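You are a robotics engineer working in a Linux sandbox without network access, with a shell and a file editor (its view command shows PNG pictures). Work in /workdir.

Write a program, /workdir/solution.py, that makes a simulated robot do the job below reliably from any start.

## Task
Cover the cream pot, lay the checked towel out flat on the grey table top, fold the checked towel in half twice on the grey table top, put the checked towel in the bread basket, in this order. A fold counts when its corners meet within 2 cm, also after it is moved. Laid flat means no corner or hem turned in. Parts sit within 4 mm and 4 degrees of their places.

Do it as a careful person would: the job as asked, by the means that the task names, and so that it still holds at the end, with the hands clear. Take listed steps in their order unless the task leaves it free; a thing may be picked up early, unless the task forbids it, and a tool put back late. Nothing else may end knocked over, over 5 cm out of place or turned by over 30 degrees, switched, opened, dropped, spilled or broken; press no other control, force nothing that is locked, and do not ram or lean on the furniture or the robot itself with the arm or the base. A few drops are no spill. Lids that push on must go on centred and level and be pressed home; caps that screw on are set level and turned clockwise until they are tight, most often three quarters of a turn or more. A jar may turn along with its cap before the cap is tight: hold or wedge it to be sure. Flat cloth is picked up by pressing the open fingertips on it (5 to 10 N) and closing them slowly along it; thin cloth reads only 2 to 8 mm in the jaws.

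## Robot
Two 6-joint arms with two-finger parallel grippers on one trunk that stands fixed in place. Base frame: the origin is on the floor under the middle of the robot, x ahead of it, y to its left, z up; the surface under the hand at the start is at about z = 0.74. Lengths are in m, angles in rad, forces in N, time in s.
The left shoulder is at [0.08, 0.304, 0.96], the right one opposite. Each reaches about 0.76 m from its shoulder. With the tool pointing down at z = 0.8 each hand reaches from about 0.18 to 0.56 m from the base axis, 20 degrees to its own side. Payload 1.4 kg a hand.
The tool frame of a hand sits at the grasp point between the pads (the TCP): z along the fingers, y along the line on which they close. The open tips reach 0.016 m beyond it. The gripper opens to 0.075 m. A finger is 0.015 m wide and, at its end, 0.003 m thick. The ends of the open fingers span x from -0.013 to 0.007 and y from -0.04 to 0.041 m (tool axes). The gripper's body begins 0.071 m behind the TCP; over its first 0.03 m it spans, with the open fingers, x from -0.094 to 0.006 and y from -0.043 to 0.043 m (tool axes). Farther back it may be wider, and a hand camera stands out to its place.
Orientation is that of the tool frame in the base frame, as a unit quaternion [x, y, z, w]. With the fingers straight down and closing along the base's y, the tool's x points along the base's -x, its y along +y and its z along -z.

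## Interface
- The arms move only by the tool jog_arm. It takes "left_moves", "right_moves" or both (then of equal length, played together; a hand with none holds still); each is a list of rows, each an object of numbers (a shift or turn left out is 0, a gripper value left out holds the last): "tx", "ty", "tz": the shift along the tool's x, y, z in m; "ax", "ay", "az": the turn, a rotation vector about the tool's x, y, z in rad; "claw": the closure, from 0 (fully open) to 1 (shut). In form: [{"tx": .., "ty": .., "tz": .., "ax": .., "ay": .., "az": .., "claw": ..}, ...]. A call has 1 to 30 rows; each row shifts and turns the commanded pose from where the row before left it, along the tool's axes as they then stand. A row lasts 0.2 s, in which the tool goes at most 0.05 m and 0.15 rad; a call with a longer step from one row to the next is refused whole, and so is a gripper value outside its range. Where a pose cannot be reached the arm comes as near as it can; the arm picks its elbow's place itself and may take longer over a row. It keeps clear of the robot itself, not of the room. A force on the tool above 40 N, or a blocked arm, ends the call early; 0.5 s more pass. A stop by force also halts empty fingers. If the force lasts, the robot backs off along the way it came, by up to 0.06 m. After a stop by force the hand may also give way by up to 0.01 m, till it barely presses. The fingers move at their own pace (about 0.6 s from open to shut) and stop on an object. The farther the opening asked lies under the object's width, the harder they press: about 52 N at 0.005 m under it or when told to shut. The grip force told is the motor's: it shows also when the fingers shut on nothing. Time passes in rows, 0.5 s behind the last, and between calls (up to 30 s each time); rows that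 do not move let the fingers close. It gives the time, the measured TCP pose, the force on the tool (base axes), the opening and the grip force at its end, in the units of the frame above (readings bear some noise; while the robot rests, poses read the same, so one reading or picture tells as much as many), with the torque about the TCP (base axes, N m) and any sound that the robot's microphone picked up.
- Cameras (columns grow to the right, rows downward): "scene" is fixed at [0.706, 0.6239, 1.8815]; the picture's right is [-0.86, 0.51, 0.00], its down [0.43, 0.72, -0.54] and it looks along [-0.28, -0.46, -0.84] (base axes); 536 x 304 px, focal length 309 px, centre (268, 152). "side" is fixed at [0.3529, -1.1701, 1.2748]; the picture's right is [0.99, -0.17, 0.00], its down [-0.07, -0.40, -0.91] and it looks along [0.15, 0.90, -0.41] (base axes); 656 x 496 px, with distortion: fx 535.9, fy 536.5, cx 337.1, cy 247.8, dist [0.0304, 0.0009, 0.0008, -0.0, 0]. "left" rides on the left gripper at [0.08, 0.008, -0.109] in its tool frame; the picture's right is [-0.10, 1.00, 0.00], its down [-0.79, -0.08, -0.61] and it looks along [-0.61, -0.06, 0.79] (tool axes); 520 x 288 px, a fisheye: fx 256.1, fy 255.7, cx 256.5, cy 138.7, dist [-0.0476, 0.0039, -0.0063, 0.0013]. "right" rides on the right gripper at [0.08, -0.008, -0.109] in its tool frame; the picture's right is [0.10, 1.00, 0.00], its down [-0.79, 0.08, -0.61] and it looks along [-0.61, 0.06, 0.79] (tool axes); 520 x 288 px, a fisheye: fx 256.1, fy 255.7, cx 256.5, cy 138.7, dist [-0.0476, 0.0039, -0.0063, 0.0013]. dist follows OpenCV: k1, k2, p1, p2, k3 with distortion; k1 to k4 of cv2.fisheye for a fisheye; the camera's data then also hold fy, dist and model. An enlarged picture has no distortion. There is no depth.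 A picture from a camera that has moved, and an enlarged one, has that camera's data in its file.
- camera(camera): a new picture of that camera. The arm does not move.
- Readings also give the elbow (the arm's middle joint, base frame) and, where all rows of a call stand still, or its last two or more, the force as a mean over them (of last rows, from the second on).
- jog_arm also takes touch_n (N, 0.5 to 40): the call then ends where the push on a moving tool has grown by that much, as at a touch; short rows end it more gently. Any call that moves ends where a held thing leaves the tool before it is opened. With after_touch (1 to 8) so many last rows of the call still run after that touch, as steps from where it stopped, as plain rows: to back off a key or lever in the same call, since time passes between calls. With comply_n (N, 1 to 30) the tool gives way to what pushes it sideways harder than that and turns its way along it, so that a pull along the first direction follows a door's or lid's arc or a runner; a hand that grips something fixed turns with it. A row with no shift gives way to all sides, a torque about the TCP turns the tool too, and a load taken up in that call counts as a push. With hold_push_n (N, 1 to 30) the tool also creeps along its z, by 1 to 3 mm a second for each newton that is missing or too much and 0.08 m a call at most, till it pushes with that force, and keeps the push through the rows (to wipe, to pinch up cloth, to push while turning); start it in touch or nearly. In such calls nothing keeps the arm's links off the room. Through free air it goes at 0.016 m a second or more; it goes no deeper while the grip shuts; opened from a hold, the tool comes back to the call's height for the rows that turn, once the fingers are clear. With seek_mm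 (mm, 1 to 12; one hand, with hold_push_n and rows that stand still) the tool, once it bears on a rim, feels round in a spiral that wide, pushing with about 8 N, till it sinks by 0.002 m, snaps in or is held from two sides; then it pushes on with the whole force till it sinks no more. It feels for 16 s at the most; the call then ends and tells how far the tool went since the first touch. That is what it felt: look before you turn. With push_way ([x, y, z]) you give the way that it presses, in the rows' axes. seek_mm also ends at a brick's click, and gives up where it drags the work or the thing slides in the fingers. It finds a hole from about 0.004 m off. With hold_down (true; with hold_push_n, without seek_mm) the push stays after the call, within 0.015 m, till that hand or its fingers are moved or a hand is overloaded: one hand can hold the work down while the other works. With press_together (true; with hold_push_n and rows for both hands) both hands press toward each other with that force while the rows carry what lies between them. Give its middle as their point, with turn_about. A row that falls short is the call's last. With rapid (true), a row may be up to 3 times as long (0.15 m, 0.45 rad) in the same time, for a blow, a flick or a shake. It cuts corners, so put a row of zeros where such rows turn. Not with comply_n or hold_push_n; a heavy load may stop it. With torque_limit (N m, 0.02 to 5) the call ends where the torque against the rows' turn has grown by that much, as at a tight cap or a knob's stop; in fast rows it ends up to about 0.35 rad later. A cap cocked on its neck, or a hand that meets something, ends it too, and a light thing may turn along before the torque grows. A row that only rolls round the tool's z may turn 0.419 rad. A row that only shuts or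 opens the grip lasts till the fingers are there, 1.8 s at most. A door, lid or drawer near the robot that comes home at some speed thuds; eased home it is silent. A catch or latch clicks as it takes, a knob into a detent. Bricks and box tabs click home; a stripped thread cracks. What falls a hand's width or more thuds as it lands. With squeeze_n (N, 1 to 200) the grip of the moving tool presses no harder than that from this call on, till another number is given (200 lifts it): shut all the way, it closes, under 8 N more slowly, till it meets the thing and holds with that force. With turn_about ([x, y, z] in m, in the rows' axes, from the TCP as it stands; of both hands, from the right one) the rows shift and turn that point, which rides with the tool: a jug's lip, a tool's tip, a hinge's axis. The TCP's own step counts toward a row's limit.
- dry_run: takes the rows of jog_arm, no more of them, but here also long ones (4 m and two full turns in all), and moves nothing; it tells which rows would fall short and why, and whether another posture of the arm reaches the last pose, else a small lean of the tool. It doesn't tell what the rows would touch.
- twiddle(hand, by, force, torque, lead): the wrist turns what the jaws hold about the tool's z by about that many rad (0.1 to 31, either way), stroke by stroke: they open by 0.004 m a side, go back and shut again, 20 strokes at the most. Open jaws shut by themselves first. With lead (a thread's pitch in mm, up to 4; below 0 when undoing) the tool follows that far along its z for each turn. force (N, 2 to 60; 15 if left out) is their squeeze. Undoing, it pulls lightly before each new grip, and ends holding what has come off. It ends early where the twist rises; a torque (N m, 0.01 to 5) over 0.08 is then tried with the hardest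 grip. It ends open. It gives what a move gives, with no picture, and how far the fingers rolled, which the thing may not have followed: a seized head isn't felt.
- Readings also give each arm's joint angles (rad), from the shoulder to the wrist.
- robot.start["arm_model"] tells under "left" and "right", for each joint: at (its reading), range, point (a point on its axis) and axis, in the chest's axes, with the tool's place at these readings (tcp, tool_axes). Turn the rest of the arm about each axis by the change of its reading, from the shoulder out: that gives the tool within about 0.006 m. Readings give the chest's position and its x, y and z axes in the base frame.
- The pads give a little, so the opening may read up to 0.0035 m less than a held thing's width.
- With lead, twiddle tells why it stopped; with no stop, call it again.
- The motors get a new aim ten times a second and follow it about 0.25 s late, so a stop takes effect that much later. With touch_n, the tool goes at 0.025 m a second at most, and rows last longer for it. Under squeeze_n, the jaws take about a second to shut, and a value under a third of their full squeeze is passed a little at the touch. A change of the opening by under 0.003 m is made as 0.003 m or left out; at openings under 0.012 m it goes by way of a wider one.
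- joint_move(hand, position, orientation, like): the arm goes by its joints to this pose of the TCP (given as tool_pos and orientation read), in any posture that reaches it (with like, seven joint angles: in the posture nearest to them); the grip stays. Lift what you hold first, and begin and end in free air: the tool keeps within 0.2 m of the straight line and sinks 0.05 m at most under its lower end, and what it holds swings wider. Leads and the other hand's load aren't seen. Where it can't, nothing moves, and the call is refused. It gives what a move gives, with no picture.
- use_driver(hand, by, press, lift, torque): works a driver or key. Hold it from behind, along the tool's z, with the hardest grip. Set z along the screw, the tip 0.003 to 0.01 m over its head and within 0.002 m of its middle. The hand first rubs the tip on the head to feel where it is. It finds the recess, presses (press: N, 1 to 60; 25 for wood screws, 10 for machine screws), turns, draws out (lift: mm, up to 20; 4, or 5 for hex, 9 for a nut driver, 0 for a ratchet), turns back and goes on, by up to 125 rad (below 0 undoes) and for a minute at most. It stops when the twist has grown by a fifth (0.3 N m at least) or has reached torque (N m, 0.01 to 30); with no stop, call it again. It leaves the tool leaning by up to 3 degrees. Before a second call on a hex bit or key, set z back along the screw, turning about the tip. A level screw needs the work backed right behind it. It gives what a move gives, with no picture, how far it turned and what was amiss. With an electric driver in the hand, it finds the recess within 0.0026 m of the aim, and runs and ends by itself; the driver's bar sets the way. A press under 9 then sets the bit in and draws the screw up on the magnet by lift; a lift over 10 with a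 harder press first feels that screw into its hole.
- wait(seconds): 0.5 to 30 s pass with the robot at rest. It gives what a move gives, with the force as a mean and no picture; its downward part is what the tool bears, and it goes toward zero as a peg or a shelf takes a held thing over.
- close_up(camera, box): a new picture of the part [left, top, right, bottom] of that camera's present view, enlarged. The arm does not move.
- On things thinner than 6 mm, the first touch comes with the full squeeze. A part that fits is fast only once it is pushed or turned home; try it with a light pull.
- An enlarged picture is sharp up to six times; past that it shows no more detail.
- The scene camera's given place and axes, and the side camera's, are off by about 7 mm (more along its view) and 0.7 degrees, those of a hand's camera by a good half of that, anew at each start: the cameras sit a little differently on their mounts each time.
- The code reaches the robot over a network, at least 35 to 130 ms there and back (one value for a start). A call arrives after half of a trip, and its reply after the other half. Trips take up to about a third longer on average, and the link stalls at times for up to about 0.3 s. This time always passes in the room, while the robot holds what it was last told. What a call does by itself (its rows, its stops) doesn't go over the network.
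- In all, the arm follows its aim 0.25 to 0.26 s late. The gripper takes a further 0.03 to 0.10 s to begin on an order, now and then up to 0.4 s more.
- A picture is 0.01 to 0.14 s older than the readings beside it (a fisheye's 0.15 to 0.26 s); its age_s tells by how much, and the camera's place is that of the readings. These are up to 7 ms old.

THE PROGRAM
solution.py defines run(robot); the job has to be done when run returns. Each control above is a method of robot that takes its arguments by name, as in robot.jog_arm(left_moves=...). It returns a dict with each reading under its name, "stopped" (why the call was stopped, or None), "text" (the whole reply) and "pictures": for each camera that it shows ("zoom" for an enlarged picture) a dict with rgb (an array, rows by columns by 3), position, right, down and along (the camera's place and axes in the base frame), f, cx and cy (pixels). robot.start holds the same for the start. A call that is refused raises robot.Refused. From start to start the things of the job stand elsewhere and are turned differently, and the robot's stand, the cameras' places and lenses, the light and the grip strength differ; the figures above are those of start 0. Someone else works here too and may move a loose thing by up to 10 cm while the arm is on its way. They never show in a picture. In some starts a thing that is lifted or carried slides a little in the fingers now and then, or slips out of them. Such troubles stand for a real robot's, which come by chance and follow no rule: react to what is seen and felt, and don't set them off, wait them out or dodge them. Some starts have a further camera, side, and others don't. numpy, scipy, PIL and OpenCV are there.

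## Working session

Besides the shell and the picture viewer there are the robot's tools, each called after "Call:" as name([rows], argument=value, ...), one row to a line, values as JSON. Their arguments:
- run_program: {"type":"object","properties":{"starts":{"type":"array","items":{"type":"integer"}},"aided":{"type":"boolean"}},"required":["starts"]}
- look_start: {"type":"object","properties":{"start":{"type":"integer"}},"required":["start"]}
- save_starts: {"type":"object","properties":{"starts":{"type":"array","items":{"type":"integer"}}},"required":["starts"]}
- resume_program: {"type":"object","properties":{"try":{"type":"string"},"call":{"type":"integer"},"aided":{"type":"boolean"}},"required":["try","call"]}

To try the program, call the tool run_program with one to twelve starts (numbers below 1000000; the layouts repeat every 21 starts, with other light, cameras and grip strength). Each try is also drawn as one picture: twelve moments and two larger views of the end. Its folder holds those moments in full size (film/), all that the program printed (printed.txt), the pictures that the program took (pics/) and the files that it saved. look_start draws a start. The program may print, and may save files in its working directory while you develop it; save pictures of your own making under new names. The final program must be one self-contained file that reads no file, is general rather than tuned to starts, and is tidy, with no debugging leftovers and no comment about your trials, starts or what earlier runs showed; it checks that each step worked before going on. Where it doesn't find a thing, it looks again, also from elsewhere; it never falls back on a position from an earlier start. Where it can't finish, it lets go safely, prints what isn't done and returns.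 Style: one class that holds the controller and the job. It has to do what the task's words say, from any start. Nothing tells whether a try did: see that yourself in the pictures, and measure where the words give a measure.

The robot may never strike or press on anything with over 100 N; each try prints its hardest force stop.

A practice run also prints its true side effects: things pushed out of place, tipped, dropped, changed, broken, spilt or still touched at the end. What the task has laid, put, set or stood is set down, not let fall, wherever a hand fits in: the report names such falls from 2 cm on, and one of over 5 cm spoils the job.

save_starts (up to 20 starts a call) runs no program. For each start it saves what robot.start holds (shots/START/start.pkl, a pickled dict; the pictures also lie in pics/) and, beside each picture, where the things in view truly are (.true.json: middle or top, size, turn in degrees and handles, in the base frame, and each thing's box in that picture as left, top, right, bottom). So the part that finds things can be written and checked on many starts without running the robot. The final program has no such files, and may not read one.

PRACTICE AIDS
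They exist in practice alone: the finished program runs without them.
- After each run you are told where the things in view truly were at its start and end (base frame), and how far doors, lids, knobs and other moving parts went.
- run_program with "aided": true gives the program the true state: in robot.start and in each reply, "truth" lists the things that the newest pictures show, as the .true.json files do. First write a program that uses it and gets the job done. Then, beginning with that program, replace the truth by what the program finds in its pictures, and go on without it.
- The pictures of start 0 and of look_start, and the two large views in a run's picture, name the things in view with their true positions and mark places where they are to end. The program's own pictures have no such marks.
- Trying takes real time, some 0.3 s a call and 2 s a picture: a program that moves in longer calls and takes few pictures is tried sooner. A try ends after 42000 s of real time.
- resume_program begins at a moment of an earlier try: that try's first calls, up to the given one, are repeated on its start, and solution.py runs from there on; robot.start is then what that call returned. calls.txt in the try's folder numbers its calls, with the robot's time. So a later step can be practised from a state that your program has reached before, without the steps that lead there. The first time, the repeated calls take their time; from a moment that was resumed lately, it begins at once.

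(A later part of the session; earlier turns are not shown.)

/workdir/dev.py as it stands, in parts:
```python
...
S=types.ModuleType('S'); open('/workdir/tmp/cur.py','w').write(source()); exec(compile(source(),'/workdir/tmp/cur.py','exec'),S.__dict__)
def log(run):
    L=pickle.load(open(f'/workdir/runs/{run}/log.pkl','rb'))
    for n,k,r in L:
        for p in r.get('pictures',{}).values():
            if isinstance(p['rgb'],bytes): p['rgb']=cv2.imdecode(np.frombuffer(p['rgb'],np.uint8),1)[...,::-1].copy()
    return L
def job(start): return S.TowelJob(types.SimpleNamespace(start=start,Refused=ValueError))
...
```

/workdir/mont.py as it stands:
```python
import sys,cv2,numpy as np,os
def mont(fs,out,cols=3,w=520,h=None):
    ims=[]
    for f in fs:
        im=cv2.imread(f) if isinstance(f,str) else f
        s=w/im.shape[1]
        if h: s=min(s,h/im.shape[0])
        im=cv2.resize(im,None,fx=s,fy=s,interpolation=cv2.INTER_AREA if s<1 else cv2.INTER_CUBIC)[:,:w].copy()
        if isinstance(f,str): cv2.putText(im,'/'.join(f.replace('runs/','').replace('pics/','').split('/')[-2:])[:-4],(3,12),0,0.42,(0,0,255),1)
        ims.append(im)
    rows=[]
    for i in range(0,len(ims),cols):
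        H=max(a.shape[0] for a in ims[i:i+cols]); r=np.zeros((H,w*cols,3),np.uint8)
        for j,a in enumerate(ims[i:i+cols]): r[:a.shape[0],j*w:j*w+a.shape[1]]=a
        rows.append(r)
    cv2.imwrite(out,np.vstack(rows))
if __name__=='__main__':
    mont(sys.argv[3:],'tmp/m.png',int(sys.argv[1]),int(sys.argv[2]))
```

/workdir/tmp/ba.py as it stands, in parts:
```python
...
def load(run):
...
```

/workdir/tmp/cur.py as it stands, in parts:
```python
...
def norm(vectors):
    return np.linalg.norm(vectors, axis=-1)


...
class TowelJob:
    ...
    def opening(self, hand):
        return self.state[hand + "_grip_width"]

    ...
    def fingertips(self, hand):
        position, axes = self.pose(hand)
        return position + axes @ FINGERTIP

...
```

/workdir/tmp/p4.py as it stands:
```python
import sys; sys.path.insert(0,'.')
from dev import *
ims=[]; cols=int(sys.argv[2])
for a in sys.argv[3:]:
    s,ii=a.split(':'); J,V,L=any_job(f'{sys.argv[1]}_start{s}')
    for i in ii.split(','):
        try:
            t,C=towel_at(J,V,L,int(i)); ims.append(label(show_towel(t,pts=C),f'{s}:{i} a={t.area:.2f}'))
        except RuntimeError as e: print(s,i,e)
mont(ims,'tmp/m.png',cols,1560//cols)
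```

Call:
run_program(starts=[84,85,86,88,89,90,92,93,96,97,99,102], aided=true)

```text
start 84: the program ran to its end; ended at 629 s after 406 calls; force stops 0; side effects: none; picture: runs/028_start84/film.png
truly, at the start (base frame, m): sour cream lid middle [0.564, 0.436, 0.765], turned 175.0 degrees; checked towel middle [0.34, 0.402, 0.764], its own corners [[0.261, 0.333, 0.741], [0.258, 0.469, 0.741], [0.307, 0.421, 0.779], [0.361, 0.315, 0.741]], 23% lying open; grey table top top [0.485, -0.025, 0.74], turned -90.0 degrees; basket top [0.345, -0.363, 0.745], turned -99.0 degrees; sour cream pot middle [0.535, 0.28, 0.775], turned -90.0 degrees; serving board middle [0.535, 0.33, 0.744], turned -90.0 degrees; bread basket middle [0.345, -0.363, 0.762], turned -99.0 degrees
truly, at the end (base frame, m): sour cream lid middle [0.52, 0.322, 0.814], turned 164.0 degrees; checked towel middle [0.337, 0.238, 0.744], its own corners [[0.166, 0.012, 0.75], [0.221, 0.48, 0.741], [0.462, 0.458, 0.741], [0.488, 0.008, 0.747]], 87% lying open; grey table top top [0.485, -0.025, 0.74], turned -90.0 degrees; basket top [0.345, -0.363, 0.745], turned -99.0 degrees; sour cream pot middle [0.518, 0.321, 0.775], turned -86.0 degrees; serving board middle [0.525, 0.36, 0.744], turned -92.0 degrees

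start 85: the program ran to its end; ended at 658 s after 421 calls; force stops 0; side effects: none; picture: runs/028_start85/film.png
truly, at the start (base frame, m): sour cream lid middle [0.595, 0.196, 0.767], turned -108.0 degrees; checked towel middle [0.429, 0.197, 0.764], its own corners [[0.343, 0.135, 0.75], [0.361, 0.273, 0.742], [0.41, 0.223, 0.783], [0.452, 0.095, 0.771]], 20% lying open; grey table top top [0.585, -0.225, 0.74], turned -90.0 degrees; basket top [0.45, -0.518, 0.745], turned -104.0 degrees; sour cream pot middle [0.634, 0.08, 0.775], turned -90.0 degrees; serving board middle [0.635, 0.13, 0.744], turned -90.0 degrees
truly, at the end (base frame, m): sour cream lid middle [0.637, 0.08, 0.814], turned -118.0 degrees; checked towel middle [0.385, 0.051, 0.744], its own corners [[0.323, -0.188, 0.741], [0.327, 0.22, 0.742], [0.527, 0.292, 0.748], [0.529, -0.179, 0.749]], 74% lying open; grey table top top [0.585, -0.225, 0.74], turned -90.0 degrees; basket top [0.45, -0.518, 0.745], turned -104.0 degrees; sour cream pot middle [0.635, 0.079, 0.775], turned -90.0 degrees; serving board middle [0.635, 0.13, 0.744], turned -90.0 degrees

start 86: the program ran to its end; ended at 631 s after 404 calls; force stops 0; side effects: none; picture: runs/028_start86/film.png
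truly, at the start (base frame, m): sour cream lid middle [0.734, 0.29, 0.764], turned -97.0 degrees; checked towel middle [0.494, 0.298, 0.765], its own corners [[0.417, 0.232, 0.741], [0.419, 0.377, 0.742], [0.475, 0.317, 0.791], [0.504, 0.199, 0.75]], 19% lying open; grey table top top [0.635, -0.175, 0.74], turned -90.0 degrees; basket top [0.483, -0.496, 0.745], turned -96.0 degrees
truly, at the end (base frame, m): sour cream lid middle [0.685, 0.132, 0.814], turned -108.0 degrees; checked towel middle [0.454, -0.491, 0.749], its own corners [[0.53, -0.603, 0.746], [0.586, -0.557, 0.758], [0.588, -0.56, 0.75], [0.523, -0.551, 0.749]], 29% lying open; grey table top top [0.635, -0.175, 0.74], turned -90.0 degrees; basket top [0.483, -0.496, 0.745], turned -96.0 degrees; bread basket middle [0.483, -0.496, 0.762], turned -96.0 degrees
truly, parts that move: pink bun box left front ear turns from 90 (shut) to 0 (open) degrees: -0 at the start, -0 to -0 on the way, -0 at the end; pink bun box front wall turns from 90 (shut) to 0 (open) degrees: 0 at the start, 0 to 0 on the way, 0 at the end; pink bun box right front ear turns from 90 (shut) to 0 (open) degrees: -0 at the start, -0 to -0 on the way, -0 at the end

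start 88: the program ran to its end; ended at 671 s after 394 calls; force stops 0; side effects: none; picture: runs/028_start88/film.png
truly, at the start (base frame, m): sour cream lid middle [0.647, 0.035, 0.764], turned -70.0 degrees; checked towel middle [0.376, 0.101, 0.765], its own corners [[0.293, 0.037, 0.741], [0.307, 0.173, 0.741], [0.348, 0.123, 0.782], [0.389, -0.002, 0.744]], 19% lying open; grey table top top [0.535, -0.375, 0.74], turned -90.0 degrees; basket top [0.401, -0.687, 0.745], turned -73.0 degrees; sour cream pot middle [0.585, -0.07, 0.775], turned -90.0 degrees
truly, at the end (base frame, m): sour cream lid middle [0.584, -0.07, 0.814], turned -80.0 degrees; checked towel middle [0.339, -0.035, 0.742], its own corners [[0.481, 0.199, 0.741], [0.478, -0.269, 0.741], [0.308, -0.272, 0.75], [0.302, 0.198, 0.743]], 75% lying open; grey table top top [0.535, -0.375, 0.74], turned -90.0 degrees; basket top [0.401, -0.687, 0.745], turned -73.0 degrees; sour cream pot middle [0.585, -0.07, 0.775], turned -90.0 degrees

start 89: the program ran to its end; ended at 553 s after 344 calls; force stops 0; side effects: none; picture: runs/028_start89/film.png
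truly, at the start (base frame, m): sour cream lid middle [0.607, 0.198, 0.767], turned 103.0 degrees; checked towel middle [0.442, 0.264, 0.763], its own corners [[0.34, 0.231, 0.748], [0.397, 0.352, 0.741], [0.428, 0.301, 0.78], [0.428, 0.161, 0.767]], 23% lying open; grey table top top [0.585, -0.225, 0.74], turned -90.0 degrees; basket top [0.441, -0.519, 0.745], turned -89.0 degrees; sour cream pot middle [0.635, 0.08, 0.775], turned -90.0 degrees; serving board middle [0.635, 0.13, 0.744], turned -90.0 degrees
truly, at the end (base frame, m): sour cream lid middle [0.637, 0.08, 0.814], turned 92.0 degrees; checked towel middle [0.447, -0.509, 0.753], its own corners [[0.574, -0.548, 0.759], [0.563, -0.552, 0.758], [0.544, -0.628, 0.746], [0.558, -0.536, 0.758]], 28% lying open; grey table top top [0.585, -0.225, 0.74], turned -90.0 degrees; basket top [0.441, -0.519, 0.745], turned -89.0 degrees; bread basket middle [0.441, -0.519, 0.762], turned -89.0 degrees

start 90: the program ran to its end; ended at 673 s after 432 calls; force stops 0; side effects: none; picture: runs/028_start90/film.png
truly, at the start (base frame, m): sour cream lid middle [0.656, 0.304, 0.767], turned -143.0 degrees; checked towel middle [0.411, 0.262, 0.763], its own corners [[0.313, 0.238, 0.741], [0.366, 0.377, 0.742], [0.41, 0.296, 0.783], [0.383, 0.166, 0.757]], 21% lying open; grey table top top [0.585, -0.125, 0.74], turned -90.0 degrees; basket top [0.441, -0.395, 0.745], turned -68.0 degrees; sour cream pot middle [0.635, 0.18, 0.775], turned -90.0 degrees; serving board middle [0.635, 0.23, 0.744], turned -90.0 degrees; bread basket middle [0.441, -0.395, 0.762], turned -68.0 degrees
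truly, at the end (base frame, m): sour cream lid middle [0.634, 0.182, 0.814], turned -156.0 degrees; checked towel middle [0.398, 0.213, 0.75], its own corners [[0.471, 0.385, 0.743], [0.271, 0.358, 0.75], [0.442, 0.283, 0.741], [0.449, 0.287, 0.741]], 31% lying open; grey table top top [0.585, -0.125, 0.74], turned -90.0 degrees; basket top [0.441, -0.395, 0.745], turned -68.0 degrees; sour cream pot middle [0.634, 0.181, 0.775], turned -89.0 degrees; serving board middle [0.634, 0.23, 0.744], turned -90.0 degrees; bread basket middle [0.441, -0.395, 0.762], turned -68.0 degrees

start 92: the program ran to its end; ended at 736 s after 430 calls; force stops 0; side effects: none; picture: runs/028_start92/film.png
truly, at the start (base frame, m): sour cream lid middle [0.641, 0.042, 0.765], turned 24.0 degrees; checked towel middle [0.365, 0.053, 0.764], its own corners [[0.256, 0.026, 0.741], [0.322, 0.152, 0.741], [0.36, 0.067, 0.792], [0.345, -0.033, 0.759]], 21% lying open; grey table top top [0.535, -0.375, 0.74], turned -90.0 degrees; basket top [0.395, -0.688, 0.745], turned -96.0 degrees; sour cream pot middle [0.585, -0.07, 0.775], turned -90.0 degrees; serving board middle [0.585, -0.02, 0.744], turned -90.0 degrees
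truly, at the end (base frame, m): sour cream lid middle [0.583, -0.072, 0.814], turned 8.0 degrees; checked towel middle [0.362, -0.023, 0.745], its own corners [[0.265, -0.257, 0.741], [0.248, 0.18, 0.753], [0.517, 0.213, 0.749], [0.491, -0.261, 0.741]], 72% lying open; grey table top top [0.535, -0.375, 0.74], turned -90.0 degrees; basket top [0.395, -0.688, 0.745], turned -96.0 degrees; sour cream pot middle [0.584, -0.071, 0.775], turned -89.0 degrees
truly, parts that move: pink bun box left inner wall turns from 90 (shut) to 0 (open) degrees: 0 at the start, 0 to 0 on the way, 0 at the end; pink bun box left wall top turns from 90 (shut) to 0 (open) degrees: 0 at the start, 0 to 0 on the way, 0 at the end; pink bun box left back ear turns from 90 (shut) to 0 (open) degrees: 0 at the start, 0 to 0 on the way, 0 at the end; pink bun box left outer wall turns from 90 (shut) to 0 (open) degrees: 0 at the start, 0 to 0 on the way, 0 at the end; pink bun box back wall turns from 90 (shut) to 0 (open) degrees: -0 at the start, -0 to -0 on the way, -0 at the end; pink bun box left front ear turns from 90 (shut) to 0 (open) degrees: -0 at the start, -0 to -0 on the way, -0 at the end; pink bun box front wall turns from 90 (shut) to 0 (open) degrees: 0 at the start, 0 to 0 on the way, 0 at the end

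start 93: the program ran to its end; ended at 674 s after 382 calls; force stops 0; side effects: none; picture: runs/028_start93/film.png
truly, at the start (base frame, m): sour cream lid middle [0.695, 0.303, 0.764], turned 160.0 degrees; checked towel middle [0.399, 0.267, 0.763], its own corners [[0.3, 0.239, 0.741], [0.358, 0.357, 0.741], [0.392, 0.288, 0.792], [0.379, 0.155, 0.764]], 21% lying open; grey table top top [0.585, -0.125, 0.74], turned -90.0 degrees; basket top [0.41, -0.423, 0.745], turned -93.0 degrees; sour cream pot middle [0.635, 0.18, 0.775], turned -90.0 degrees
truly, at the end (base frame, m): sour cream lid middle [0.634, 0.179, 0.814], turned 142.0 degrees; checked towel middle [0.548, -0.005, 0.758], its own corners [[0.47, -0.035, 0.741], [0.51, 0.203, 0.743], [0.588, 0.137, 0.752], [0.511, -0.15, 0.746]], 23% lying open; grey table top top [0.585, -0.125, 0.74], turned -90.0 degrees; basket top [0.41, -0.423, 0.745], turned -93.0 degrees; sour cream pot middle [0.635, 0.18, 0.775], turned -90.0 degrees; serving board middle [0.635, 0.23, 0.744], turned -90.0 degrees

start 96: the program ran to its end; ended at 659 s after 423 calls; force stops 0; side effects: none; picture: runs/028_start96/film.png
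truly, at the start (base frame, m): sour cream lid middle [0.605, 0.341, 0.767], turned -136.0 degrees; checked towel middle [0.402, 0.345, 0.763], its own corners [[0.329, 0.272, 0.741], [0.31, 0.407, 0.745], [0.363, 0.37, 0.787], [0.438, 0.247, 0.776]], 21% lying open; grey table top top [0.535, -0.075, 0.74], turned -90.0 degrees; basket top [0.373, -0.435, 0.745], turned -82.0 degrees; serving board middle [0.585, 0.28, 0.744], turned -90.0 degrees; sour cream pot middle [0.585, 0.23, 0.775], turned -90.0 degrees
truly, at the end (base frame, m): sour cream lid middle [0.575, 0.248, 0.814], turned -147.0 degrees; checked towel middle [0.353, 0.196, 0.743], its own corners [[0.516, -0.034, 0.747], [0.526, 0.416, 0.745], [0.201, 0.439, 0.745], [0.198, -0.034, 0.743]], 93% lying open; grey table top top [0.535, -0.075, 0.74], turned -90.0 degrees; basket top [0.373, -0.435, 0.745], turned -82.0 degrees; sour cream pot middle [0.574, 0.249, 0.775], turned -88.0 degrees; serving board middle [0.573, 0.295, 0.744], turned -89.0 degrees

start 97: the program ran to its end; ended at 684 s after 393 calls; force stops 0; side effects: none; picture: runs/028_start97/film.png
truly, at the start (base frame, m): sour cream lid middle [0.579, 0.261, 0.767], turned -54.0 degrees; checked towel middle [0.373, 0.228, 0.761], its own corners [[0.3, 0.151, 0.741], [0.269, 0.294, 0.749], [0.339, 0.243, 0.779], [0.424, 0.129, 0.771]], 23% lying open; grey table top top [0.535, -0.175, 0.74], turned -90.0 degrees; basket top [0.391, -0.446, 0.745], turned -96.0 degrees; sour cream pot middle [0.585, 0.13, 0.775], turned -90.0 degrees
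truly, at the end (base frame, m): sour cream lid middle [0.585, 0.128, 0.814], turned -66.0 degrees; checked towel middle [0.294, 0.056, 0.753], its own corners [[0.263, 0.293, 0.741], [0.266, -0.092, 0.741], [0.261, -0.066, 0.741], [0.382, 0.236, 0.744]], 32% lying open; grey table top top [0.535, -0.175, 0.74], turned -90.0 degrees; basket top [0.391, -0.446, 0.745], turned -96.0 degrees; sour cream pot middle [0.585, 0.13, 0.775], turned -90.0 degrees; serving board middle [0.585, 0.18, 0.744], turned -90.0 degrees; bread basket middle [0.391, -0.446, 0.762], turned -96.0 degrees
truly, parts that move: pink bun box left inner wall turns from 90 (shut) to 0 (open) degrees: 0 at the start, 0 to 0 on the way, 0 at the end; pink bun box left wall top turns from 90 (shut) to 0 (open) degrees: 0 at the start, 0 to 0 on the way, 0 at the end; pink bun box left front ear turns from 90 (shut) to 0 (open) degrees: -0 at the start, -0 to -0 on the way, -0 at the end; pink bun box left back ear turns from 90 (shut) to 0 (open) degrees: 0 at the start, 0 to 0 on the way, 0 at the end; pink bun box left outer wall turns from 90 (shut) to 0 (open) degrees: 0 at the start, 0 to 0 on the way, 0 at the end; pink bun box left lid wing turns from 90 (shut) to 0 (open) degrees: 0 at the start, 0 to 0 on the way, 0 at the end; pink bun box front wall turns from 90 (shut) to 0 (open) degrees: 0 at the start, 0 to 0 on the way, 0 at the end

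start 99: the program ran to its end; ended at 650 s after 410 calls; force stops 0; side effects: none; picture: runs/028_start99/film.png
truly, at the start (base frame, m): sour cream lid middle [0.497, 0.336, 0.765], turned 163.0 degrees; checked towel middle [0.305, 0.372, 0.763], its own corners [[0.214, 0.316, 0.741], [0.216, 0.463, 0.753], [0.29, 0.398, 0.779], [0.321, 0.267, 0.778]], 21% lying open; grey table top top [0.485, -0.125, 0.74], turned -90.0 degrees; basket top [0.304, -0.402, 0.745], turned -90.0 degrees; sour cream pot middle [0.535, 0.18, 0.775], turned -90.0 degrees; serving board middle [0.535, 0.23, 0.744], turned -90.0 degrees; bread basket middle [0.304, -0.402, 0.762], turned -90.0 degrees
truly, at the end (base frame, m): sour cream lid middle [0.516, 0.216, 0.814], turned 151.0 degrees; checked towel middle [0.326, -0.137, 0.754], its own corners [[0.335, -0.125, 0.766], [0.33, 0.025, 0.761], [0.336, 0.114, 0.742], [0.285, -0.254, 0.758]], 25% lying open; grey table top top [0.485, -0.125, 0.74], turned -90.0 degrees; basket top [0.304, -0.402, 0.745], turned -90.0 degrees; sour cream pot middle [0.518, 0.217, 0.775], turned -86.0 degrees; serving board middle [0.516, 0.264, 0.744], turned -88.0 degrees; bread basket middle [0.304, -0.402, 0.762], turned -90.0 degrees

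start 102: the program ran to its end; ended at 640 s after 397 calls; force stops 1, the hardest at 40 N; side effects: none; picture: runs/028_start102/film.png
truly, at the start (base frame, m): sour cream lid middle [0.593, 0.278, 0.765], turned -79.0 degrees; checked towel middle [0.35, 0.368, 0.763], its own corners [[0.262, 0.322, 0.741], [0.286, 0.446, 0.741], [0.324, 0.396, 0.781], [0.37, 0.261, 0.751]], 22% lying open; grey table top top [0.485, -0.125, 0.74], turned -90.0 degrees; basket top [0.345, -0.514, 0.745], turned -99.0 degrees; sour cream pot middle [0.535, 0.18, 0.775], turned -90.0 degrees; serving board middle [0.535, 0.23, 0.744], turned -90.0 degrees
truly, at the end (base frame, m): sour cream lid middle [0.537, 0.179, 0.814], turned -93.0 degrees; checked towel middle [0.327, 0.154, 0.745], its own corners [[0.453, -0.095, 0.742], [0.482, 0.373, 0.741], [0.193, 0.398, 0.745], [0.203, -0.072, 0.751]], 83% lying open; grey table top top [0.485, -0.125, 0.74], turned -90.0 degrees; basket top [0.345, -0.514, 0.745], turned -99.0 degrees; serving board middle [0.534, 0.23, 0.744], turned -90.0 degrees; sour cream pot middle [0.535, 0.18, 0.775], turned -89.0 degrees
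truly, parts that move: pink bun box left front ear turns from 90 (shut) to 0 (open) degrees: -0 at the start, -0 to -0 on the way, -0 at the end; pink bun box front wall turns from 90 (shut) to 0 (open) degrees: 0 at the start, 0 to 0 on the way, 0 at the end
```

```bash
cd /workdir; cat > tmp/rounds.py <<'EOF'
import re,sys,glob
run=sys.argv[1]
for f in sorted(glob.glob(f'runs/{run}_start*/out.txt'),key=lambda f:int(re.search(r'start(\d+)',f)[1])):
    s=re.search(r'start(\d+)',f)[1]
    if sys.argv[2:] and s not in sys.argv[2:]: continue
    o=[]; op=None
    for l in open(f):
        l=re.sub(r'np\.float\d+\(([^)]*)\)',r'\1',l).replace('np.','').strip(); m=re.match(r'\[(\d+) (\d+)s \d+r\]\s+(.*)',l)
        if not m: continue
        c,t,x=m.groups(); x=x.replace("'left': ",'L').replace("'right': ",'R').replace('True_','T').replace('False_','F').replace('True','T').replace('False','F').replace(', ',',')
        if x.startswith('layout'): o.append(x)
        if x.startswith('towel'): op=x.split()[-2]
        if x.startswith('flat?'): o.append(f'={op}@{c}')
        if x.startswith('ROUND'): o.append('\n  '+t+'s '+x[6:].split(' [')[1][:30])
        if x.startswith("LAY"): o.append(x.split()[2]+f"({c})")
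        if x.startswith("stretched"): o.append("s"+x.split()[1])
        if x.startswith(('aim','misses','scooped')): o.append(x.replace('misses ','m'))
        if x.startswith(('FLAT','FOLDED')): o.append('\n ')
        if x.startswith(('TROUBLE','RECOVER','NOT',"FLAT","FOLDED","DONE","Runt")): o.append(f'[{c}] '+x[:110])
    print(s,*o)
EOF
python3 tmp/rounds.py 028 | cut -c1-300
```

```text
84 layout 0 =0.23@72 
  91s ] s0.587 s0.434 toward(130) =0.71@142 
  214s (1.08,T,T),(0.66,F,F),(0.55,F, s0.431 away(159) =0.89@171 
  262s (0.97,F,T),(0.84,T,F)] [173] TROUBLE the towel lies out of reach =0.89@186 
  282s (0.96,F,T),(0.85,T,T)] s0.431 away(203) =0.83@215 
  328s (0.91,F,T),(0.77,T,F)] s0.416 toward(232) =0.52@244 
  381s (0.45,F,F)] s0.421 toward(262) =0.58@274 
  420s (0.54,T,F)] s0.425 toward(291) =0.62@303 
  465s (0.96,T,T)] s0.42 away(320) =0.86@332 
  515s (0.86,T,F),(0.84,F,T)] s0.426 toward(365) =0.76@377 
  580s (1.06,T,T),(0.67,F,F)] s0.422 away(394) =0.87@406 
  628s (0.94,F,T),(0.67,T,F)]
85 layout 1 =0.2@70 
  87s ] s0.571 s0.415 toward(129) =0.62@141 
  212s (0.47,T,T)] s0.429 away(168) =0.96@180 
  274s (0.99,F,F),(0.98,T,T)] s0.442 away(199) =0.96@211 
  322s (0.97,F,F),(0.91,T,T)] s0.434 away(228) =0.96@240 
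  365s (0.87,T,F),(0.76,F,F)] s0.422 toward(258) =0.73@270 
  418s (1.02,T,T),(0.6,F,T),(0.47,F,F s0.42 away(288) =0.91@300 
  468s (0.89,F,T),(0.79,T,F)] s0.427 toward(318) =0.75@330 
  514s (1.03,T,T)] s0.422 away(349) =0.97@361 
  565s (0.82,F,F),(0.81,T,F)] s0.429 toward(379) =0.71@391 
  608s (0.82,T,F)] s0.404 toward(409) =0.74@421 
  657s (1.07,T,T),(0.57,F,F),(0.36,F,
86 layout 2 =0.19@70 
  88s ] s0.578 s0.428 toward(129) =0.75@141 
  211s (0.96,T,T),(0.79,F,F)] s0.429 away(168) =0.81@180 
  277s (0.55,T,F),(0.53,F,T)] s0.441 toward(199) =0.69@211 
  328s (1.03,T,T),(0.65,F,F)] s0.436 away(229) =0.94@241 
  378s (0.87,F,F),(0.66,T,F)] s0.404 toward(266) =0.68@278 
  434s (0.46,T,T)] s0.435 away(295) =0.95@307 
  [307] FLAT aim {L5.7,R9.6} m{L-3.8,R-1.3} m{L-0.5} 
  [338] FOLDED 0.544 [22.2 15.6] GAP [[24,-28,8],[44,-9,-3],[-20,-475,6],[0,456,5]] aim {L-5.2} m{L-1.0} 
  [368] FOLDED 0.291 [34.2 21.4] GAP [[39,2,-16],[8,-9,4],[43,-43,-6],[-12,54,-14]] scooped 0.0031 
  [395] FOLDED 0.299 [32.6 32.7] GAP [[7,-52,-3],[-2,3,8],[-56,-46,-12],[65,-9,1]] [404] DONE
88 layout 4 =0.19@75 
  102s ] s0.561 [122] TROUBLE the towel's corner is not in view =0.35@134 
  210s ] s0.554 [162] TROUBLE a move fell short (out of reach) =0.42@174 
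  290s ] s0.574 s0.415 toward(232) =0.67@244 
  416s (0.82,T,T)] s0.427 away(262) =0.83@274 
  465s (0.63,T,F),(0.35,F,F)] s0.433 toward(292) =0.74@304 
  514s (0.97,T,F),(0.86,F,T)] s0.421 toward(322) =0.74@334 
  570s (1.08,T,T),(0.93,F,F)] s0.438 away(352) =0.86@364 
  619s (0.87,T,F),(0.59,F,T)] s0.444 toward(382) =0.75@394 
  670s (0.99,T,F),(0.74,F,F)]
89 layout 5 =0.23@72 
  90s ] s0.481 [129] TROUBLE a move fell short (out of reach) =0.22@146 
  223s ] s0.562 s0.419 toward(205) =0.65@217 
  357s (0.98,T,T),(0.42,F,F)] s0.43 away(235) =0.96@247 
  [247] FLAT aim {L-0.5,R2.9} m{L1.8,R-6.5} m{R1.5} 
  [278] FOLDED 0.582 [27.1 17.5] GAP [[-42,4,5],[-56,23,-9],[26,453,5],[-12,-472,9]] aim {L-0.9} m{L0.4} 
  [308] FOLDED 0.3 [39.1 24.3] GAP [[-10,19,7],[-85,21,11],[6,8,5],[69,-10,-9]] scooped 0.0032 
  [335] FOLDED 0.296 [42.7 29. ] GAP [[16,-12,1],[19,76,12],[11,4,1],[-14,-92,-12]] [344] DONE
90 layout 6 =0.21@106 
  127s ] s0.549 [151] TROUBLE a move fell short (out of reach) =0.38@163 
  237s ] [188] TROUBLE the towel has slipped from the jaws =0.33@205 
  320s ] s0.583 s0.438 toward(263) =0.69@275 
  441s (0.88,T,T)] s0.442 away(292) =0.95@304 
  488s (1.04,T,T)] s0.442 away(321) =0.92@333 
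  [333] FLAT aim {L2.9,R8.7} m{L-5.7,R-2.3} m{L1.7,R-2.5} m{R-1.2} 
  [372] FOLDED 0.538 [24.7 17.4] GAP [[-42,9,0],[-2,12,-5],[1,469,0],[-41,-472,5]] aim {L4.9} m{L-2.9} m{L0.7} 
  [410] FOLDED 0.317 [92.4 88.5] GAP [[22,98,2],[-171,75,9],[200,27,-7],[-7,-4,0]] [414] TROUBLE the corners of the fold do not meet =0.31@432 
  672s ]
92 layout 8 [41] TROUBLE lid a move fell short (stopped in row 5 (left hand): the held thing left the tool; the commanded pose  =0.21@89 
  117s ] s0.511 s0.443 toward(149) =0.36@161 
  239s ] s0.554 s0.428 toward(201) =0.33@213 
  338s ] s0.5 s0.422 toward(255) =0.54@267 
  436s ] s0.504 [308] TROUBLE the towel has slipped from the jaws =0.3@325 
  556s ] [346] TROUBLE a move fell short (out of reach) =0.29@357 
  610s ] s0.574 s0.418 toward(418) =0.72@430 
  736s (1.01,T,T)]
93 layout 9 =0.21@75 
  96s ] s0.559 s0.445 toward(133) =0.37@145 
  231s ] s0.501 s0.468 toward(186) =0.36@198 
  330s ] s0.557 s0.448 toward(239) =0.39@251 
  428s ] s0.544 s0.458 toward(292) =0.33@304 
  531s ] s0.549 s0.481 s0.55 [370] TROUBLE the towel's corner is not in view =0.23@382 
  673s ]
96 layout 12 =0.21@71 
  87s ] s0.581 s0.424 toward(128) =0.7@140 
  212s (0.56,T,T),(0.42,F,F)] s0.43 away(158) =0.97@170 
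  261s (0.9,F,F),(0.82,T,F)] s0.42 toward(187) =0.68@199 
  308s (0.88,T,T),(0.46,F,F)] s0.425 away(217) =0.94@229 
  353s (0.87,T,T),(0.79,F,F)] s0.437 away(246) =0.98@258 
  399s (0.89,T,T)] s0.424 away(276) =0.98@288 
  446s (1.01,T,T)] s0.42 toward(313) =0.75@325 
  509s (0.98,T,T),(0.76,F,F)] s0.432 away(343) =0.95@355 
  554s (1.07,F,T),(0.84,T,F)] s0.423 toward(381) =0.61@393 
  608s (0.72,T,T)] s0.43 away(411) =0.93@423 
  658s (0.9,F,F),(0.71,T,F)]
97 layout 13 =0.23@72 
  90s ] s0.466 s0.462 toward(112) =0.3@124 
  192s (0.51,T,T),(0.32,F,F)] s0.44 away(143) =0.31@155 
  247s (0.38,T,F)] s0.443 toward(173) =0.3@185 
  296s ] s0.504 s0.48 toward(242) =0.43@254 
  425s ] s0.46 s0.48 s0.466 toward(311) =0.34@323 
  550s ] s0.47 s0.466 toward(381) =0.32@393 
  683s ]
99 layout 15 =0.21@77 
  101s ] [97] TROUBLE the towel lies out of reach =0.36@109 
  154s ] s0.568 s0.421 toward(168) =0.74@180 
  281s (1.06,T,T),(0.32,F,F)] s0.435 away(197) =0.9@209 
  330s (0.66,T,F)] s0.434 toward(227) =0.68@239 
  379s (0.56,F,F),(0.34,T,F)] [249] TROUBLE the towel lies out of reach =0.67@263 
  415s (0.72,T,T)] s0.431 away(282) =0.86@294 
  464s (0.96,T,T),(0.64,T,F)] s0.441 away(320) =0.83@332 
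  523s (0.86,T,T),(0.56,T,F),(0.4,F,F s0.428 away(364) =0.82@376 
  590s (0.82,T,T),(0.47,F,F)] [393] TROUBLE the towel has slipped from the jaws =0.25@410 
  649s ]
102 layout 18 [44] TROUBLE lid a move fell short (stopped in row 4 (left hand): the held thing left the tool; the commanded pose  =0.22@92 
  115s ] s0.417 toward(133) =0.29@145 
  213s (0.33,T,F)] [158] TROUBLE a move fell short (stopped in row 3 (left hand): the force on the tool passed its limit at 40 N (the r =0.29@170 
  249s ] s0.455 s0.42 toward(227) =0.29@239 
  378s ] s0.485 s0.395 toward(296) =0.47@308 
  500s (0.48,T,T)] s0.42 away(325) =0.84@337 
  545s (0.93,T,F)] s0.441 toward(355) =0.76@367 
  591s (1.06,T,T),(0.38,F,F)] s0.418 away(385) =0.83@397 
  640s (0.82,F,T),(0.72,T,F)]
```

```bash
cd /workdir; export OMP_NUM_THREADS=1; python3 tmp/p4.py 028 4 85:180,211,240,361 96:170,229,258,288 86:307 89:247 90:304,333; grep -h -A3 "flat? 0.9\|flat? 1.0" runs/028_start{85,96,86,89,90}/out.txt | grep "flat?\|TRUE" | sed 's/^\[\([0-9]*\)[^]]*\]/\1/' | paste - - | sed 's/  */ /g' | cut -c1-230
```

```text
180 flat? 1.017 [0.364 0.474] [0.036 0.029 0.008 0.006] [-0.357 -0.354 0.01 0.007]	180 TRUE sides [324. 467. 319. 463.] z [ 8. 1. 12. 10.] x [-322. -323. -4. 2.]
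211 flat? 1.011 [0.347 0.478] [0.026 0.011 0.008 0.005] [-0.349 -0.335 0.012 -0.002]	211 TRUE sides [329. 471. 312. 464.] z [ 5. 1. 17. 9.] x [-325. -325. -13. 4.]
240 flat? 1.016 [0.371 0.505] [0.003 0.044 0.016 0.028] [-0.368 0.002 0.015 -0.356]	240 TRUE sides [331. 472. 316. 461.] z [ 4. 1. 21. 1.] x [-335. -328. -13. -4.]
300 flat? 0.939 [0.341 0.474] [0.015 0.006 0.006 0.043] [-0.339 0.002 0.006 -0.336]	300 TRUE sides [321. 466. 283. 470.] z [ 9. 1. 3. 11.] x [ -1. -6. -289. -322.]
361 flat? 1.019 [0.368 0.48 ] [0.017 0.027 0.015 0.027] [-0.372 -0.351 0.017 -0.005]	361 TRUE sides [318. 458. 332. 475.] z [5. 2. 2. 2.] x [ -2. -13. -345. -320.]
170 flat? 1.034 [0.385 0.478] [0.027 0.009 0.02 0.047] [-0.378 0.007 0.012 -0.373]	170 TRUE sides [328. 474. 326. 465.] z [1. 1. 4. 1.] x [-332. -320. 6. -4.]
229 flat? 1.012 [0.372 0.478] [0.028 0.024 0.003 0.027] [-0.376 -0.37 0.003 -0.004]	229 TRUE sides [326. 476. 324. 453.] z [ 1. 1. 22. 1.] x [-327. -318. 5. -1.]
258 flat? 1.032 [0.385 0.478] [0.033 0.01 0.021 0.045] [-0.383 0.002 0.013 -0.372]	258 TRUE sides [328. 477. 323. 463.] z [1. 1. 6. 1.] x [-336. -319. 4. -8.]
288 flat? 1.049 [0.384 0.482] [0.033 0.031 0.014 0.014] [-0.375 -0.374 0.01 0.009]	288 TRUE sides [329. 476. 329. 464.] z [2. 1. 8. 4.] x [-337. -322. 7. -8.]
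355 flat? 1.013 [0.375 0.474] [0.053 0.005 0.007 0.039] [-0.378 -0.002 0.001 -0.374]	355 TRUE sides [317. 460. 328. 473.] z [10. 6. 5. 7.] x [ -1. 2. -326. -318.]
423 flat? 1.002 [0.374 0.478] [0.031 0.007 0.022 0.044] [-0.374 -0. -0.001 -0.375]	423 TRUE sides [318. 450. 326. 473.] z [7. 5. 5. 3.] x [ -8. 1. -324. -326.]
241 flat? 0.988 [0.347 0.476] [0.029 0.011 0.012 0.009] [-0.345 0.002 0.011 -0.336]	241 TRUE sides [309. 454. 336. 466.] z [11. 8. 4. 11.] x [ 3. 11. -324. -306.]
307 flat? 1.006 [0.346 0.476] [0.016 0.02 0.011 0.006] [-0.343 -0.34 0.006 0.002]	307 TRUE sides [312. 461. 328. 466.] z [23. 2. 4. 13.] x [ -0. 5. -323. -312.]
247 flat? 1.018 [0.347 0.489] [0.005 0.02 0.005 0.012] [-0.36 -0.35 -0.004 -0.013]	247 TRUE sides [330. 472. 321. 459.] z [ 1. 7. 11. 1.] x [-345. -328. -7. -15.]
304 flat? 1.007 [0.346 0.476] [0.014 0.002 0.01 0.034] [-0.354 -0.009 0.022 -0.324]	304 TRUE sides [311. 436. 325. 469.] z [2. 3. 4. 1.] x [-297. -336. -12. 14.]
333 flat? 0.982 [0.351 0.475] [0.021 0.002 0.021 0.022] [-0.342 0.009 0.012 -0.339]	333 TRUE sides [324. 468. 316. 454.] z [ 8. 4. 22. 1.] x [-310. -318. -3. 13.]
```

View /workdir/tmp/m.png

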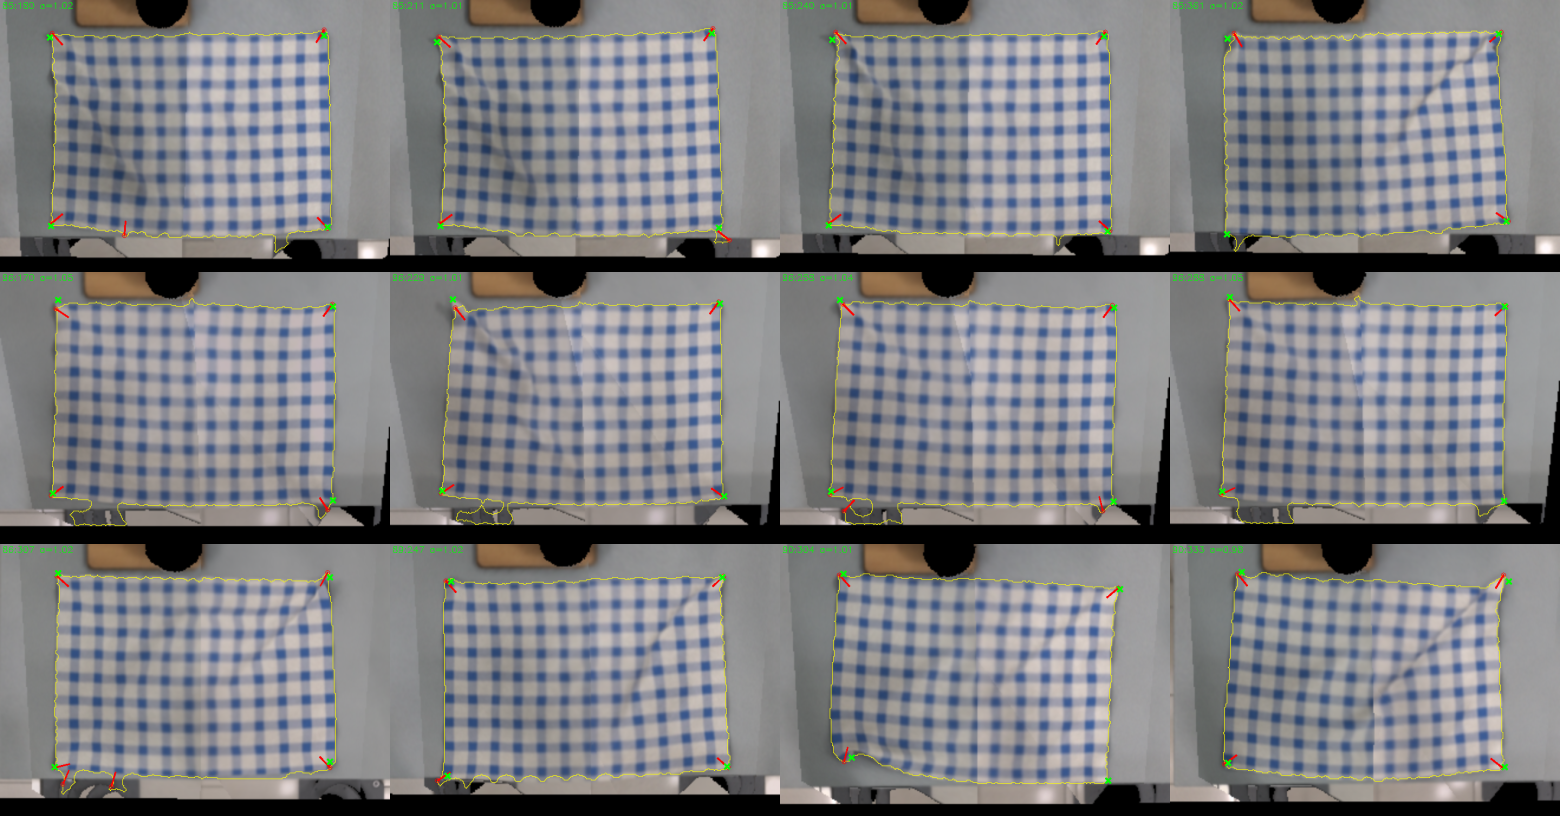

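```bash
cd /workdir; export OMP_NUM_THREADS=1; python3 tmp/p4.py 028 4 84:171,215,332,406 86:180 88:274,364 85:300 99:209,294 102:337,397
```

```text
(no output)
```

View /workdir/tmp/m.png

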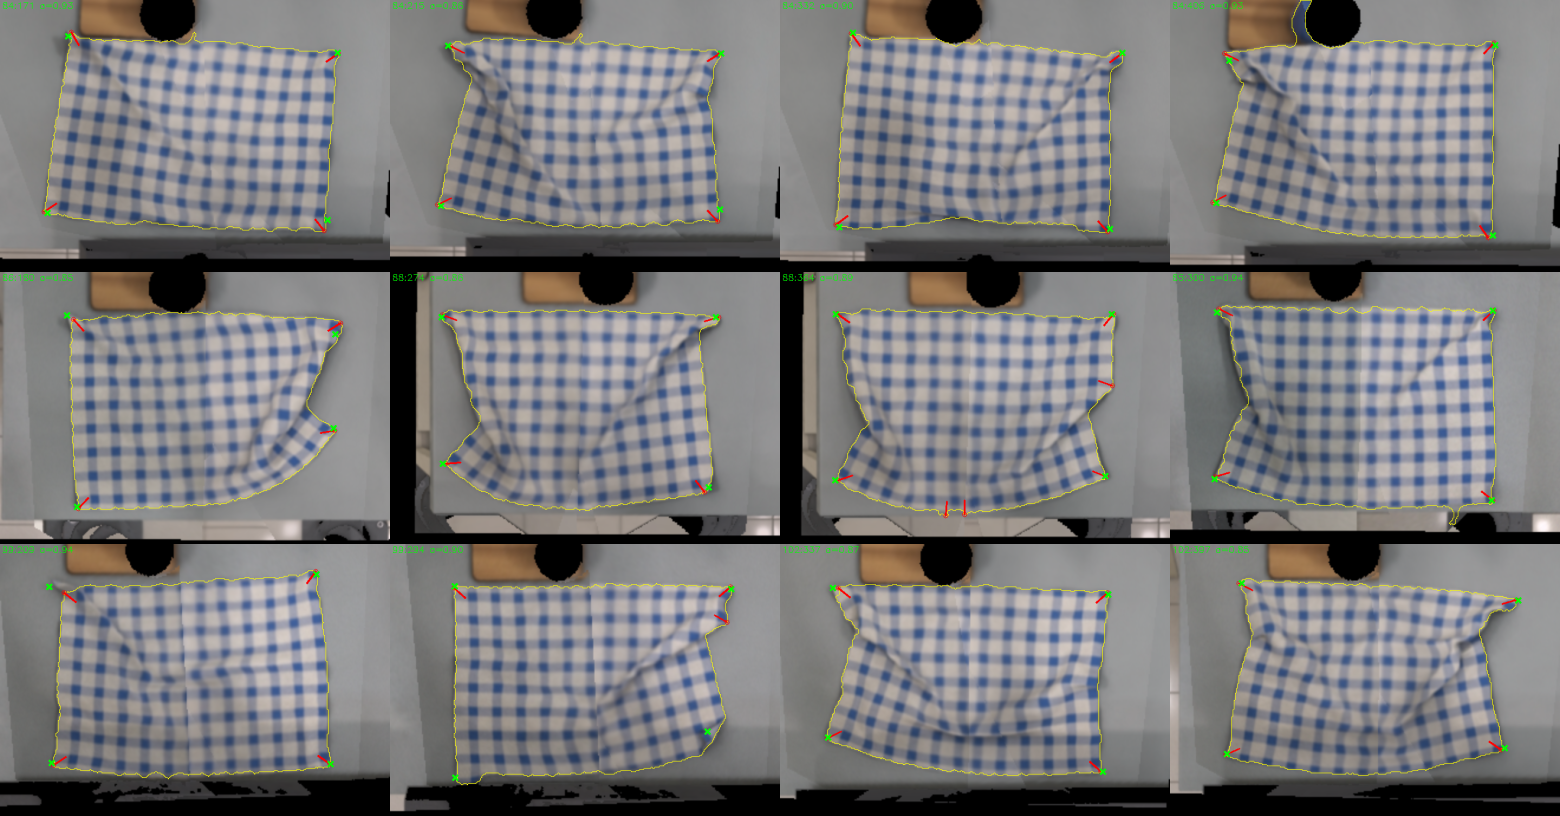

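```bash
cd /workdir; export OMP_NUM_THREADS=1; cat > tmp/a1.py <<'EOF'
import sys,re; sys.path.insert(0,'.')
from dev import *
np.set_printoptions(precision=0,suppress=True)
run=sys.argv[1]
def tw(r): return next((t for t in r.get('truth',[]) if t['name']=='checked towel'),None)
for s in sys.argv[2:]:
    L=pickle.load(open(f'runs/{run}_start{s}/log.pkl','rb')); J=job(L[0][2]); J.__dict__.update(pickle.load(open(f'runs/{run}_start{s}/job.pkl','rb')))
    txt=open(f'runs/{run}_start{s}/out.txt').read()
    for m in re.finditer(r'\[(\d+) [^]]*\] LAY (\S+) away',txt):
        i=int(m[1]); res=re.search(r'towel \[\[.*\]\] (\S+) ',txt[m.end():]); o=[]
        for j in (i,i+1,i+2):
            J.state=L[j][2]; H=[J.fingertips(h) for h in S.HANDS]; o.append(round(1000*S.norm(H[0]-H[1])))
        J.state=L[i+1][2]; t=tw(L[i+1][2]); g=''
        if t:
            C=np.array(t['own_corners']); H=[J.fingertips(h) for h in S.HANDS]; far=[int(S.norm(C-p).argmin()) for p in H]; near=[3-k for k in far]
            g=f"far {1000*S.norm(C[far[0]]-C[far[1]]):.0f} near {1000*S.norm(C[near[0]]-C[near[1]]):.0f} sides {1000*S.norm(C[far]-C[near])} nearrel {[(1000*(C[n]-p)).round().astype(int).tolist() for n,p in zip(near,H)]}"
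        print(s,i,res[1],'stop' if L[i][2]['stopped'] else '    ',o,[round(1000*J.opening(h),1) for h in S.HANDS],g)
EOF
python3 tmp/a1.py 028 84 85 86 88 89 90 96 99 102
```

```text
84 159 0.89      [431, 424, 427] [2.0, 2.6] far 453 near 469 sides [286. 302.] nearrel [[-11, 28, -284], [19, -16, -297]]
84 203 0.83      [431, 421, 422] [2.3, 2.6] far 440 near 466 sides [295. 303.] nearrel [[7, 27, -285], [8, -18, -296]]
84 320 0.86      [420, 417, 419] [2.3, 3.5] far 446 near 460 sides [320. 301.] nearrel [[2, 25, -291], [-35, -16, -282]]
84 394 0.87      [422, 421, 419] [3.5, 2.0] far 436 near 463 sides [288. 323.] nearrel [[-25, 32, -266], [-10, -8, -302]]
85 168 0.96      [429, 423, 423] [2.2, 2.2] far 433 near 457 sides [320. 303.] nearrel [[15, 14, -298], [-24, -19, -286]]
85 199 0.96      [442, 434, 430] [2.1, 1.5] far 451 near 462 sides [318. 315.] nearrel [[-12, 26, -293], [-32, -1, -299]]
85 228 0.96      [434, 426, 424] [2.1, 1.7] far 443 near 466 sides [317. 308.] nearrel [[-20, 22, -292], [-14, -18, -307]]
85 288 0.91      [420, 416, 418] [2.1, 2.7] far 447 near 457 sides [323. 312.] nearrel [[11, 30, -299], [-54, -6, -289]]
85 349 0.97      [422, 416, 419] [2.7, 2.2] far 435 near 467 sides [305. 306.] nearrel [[2, 27, -301], [-39, -22, -285]]
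86 168 0.81      [429, 422, 423] [2.7, 2.3] far 440 near 434 sides [315. 253.] nearrel [[28, -3, -296], [91, -7, -244]]
86 229 0.94      [436, 428, 426] [1.2, 4.3] far 453 near 459 sides [331. 293.] nearrel [[11, 17, -313], [-42, -9, -273]]
86 295 0.95      [435, 429, 429] [1.6, 2.0] far 450 near 461 sides [315. 309.] nearrel [[32, 18, -298], [-22, -10, -296]]
88 262 0.83      [427, 421, 423] [2.0, 2.4] far 454 near 450 sides [320. 296.] nearrel [[42, 12, -298], [12, -15, -282]]
88 352 0.86      [438, 431, 425] [1.6, 2.4] far 455 near 453 sides [304. 305.] nearrel [[46, 3, -297], [22, -18, -281]]
89 235 0.96      [430, 423, 426] [1.8, 3.2] far 435 near 461 sides [308. 315.] nearrel [[9, 27, -301], [-9, -10, -300]]
90 292 0.95      [442, 433, 430] [1.6, 2.2] far 449 near 454 sides [306. 299.] nearrel [[45, -8, -301], [-15, -26, -295]]
90 321 0.92      [442, 432, 429] [1.6, 2.4] far 444 near 448 sides [302. 300.] nearrel [[47, -6, -298], [0, -19, -287]]
96 158 0.97      [430, 421, 425] [1.9, 2.9] far 447 near 457 sides [309. 316.] nearrel [[-13, 20, -292], [43, -12, -300]]
96 217 0.94      [425, 421, 422] [2.2, 2.2] far 447 near 466 sides [310. 318.] nearrel [[-29, 29, -283], [46, -10, -298]]
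96 246 0.98      [437, 428, 426] [1.9, 1.9] far 438 near 473 sides [306. 303.] nearrel [[-23, 15, -296], [-6, -30, -301]]
96 276 0.98      [424, 422, 423] [1.9, 1.6] far 447 near 469 sides [319. 319.] nearrel [[-12, 14, -305], [16, -32, -296]]
96 343 0.95      [432, 428, 427] [1.6, 2.2] far 455 near 465 sides [308. 301.] nearrel [[-17, 14, -290], [3, -22, -287]]
96 411 0.93      [430, 423, 426] [2.2, 2.6] far 443 near 463 sides [299. 296.] nearrel [[3, 15, -288], [-21, -24, -289]]
99 197 0.9      [435, 427, 427] [2.3, 1.7] far 446 near 461 sides [309. 306.] nearrel [[-34, 15, -291], [18, -15, -302]]
99 282 0.86      [431, 423, 424] [1.7, 2.0] far 447 near 447 sides [307. 283.] nearrel [[-6, 24, -292], [-60, 3, -269]]
99 320 0.83      [441, 433, 431] [1.7, 2.3] far 450 near 451 sides [292. 291.] nearrel [[21, 15, -297], [-56, 2, -272]]
99 364 0.82      [428, 422, 424] [1.7, 2.3] far 446 near 449 sides [296. 291.] nearrel [[7, 34, -275], [-55, 10, -272]]
102 325 0.84      [420, 418, 423] [2.2, 1.9] far 446 near 458 sides [306. 321.] nearrel [[14, 21, -282], [11, -18, -303]]
102 385 0.83      [418, 415, 421] [1.9, 2.5] far 446 near 464 sides [295. 301.] nearrel [[-20, 34, -290], [-31, -16, -284]]
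```

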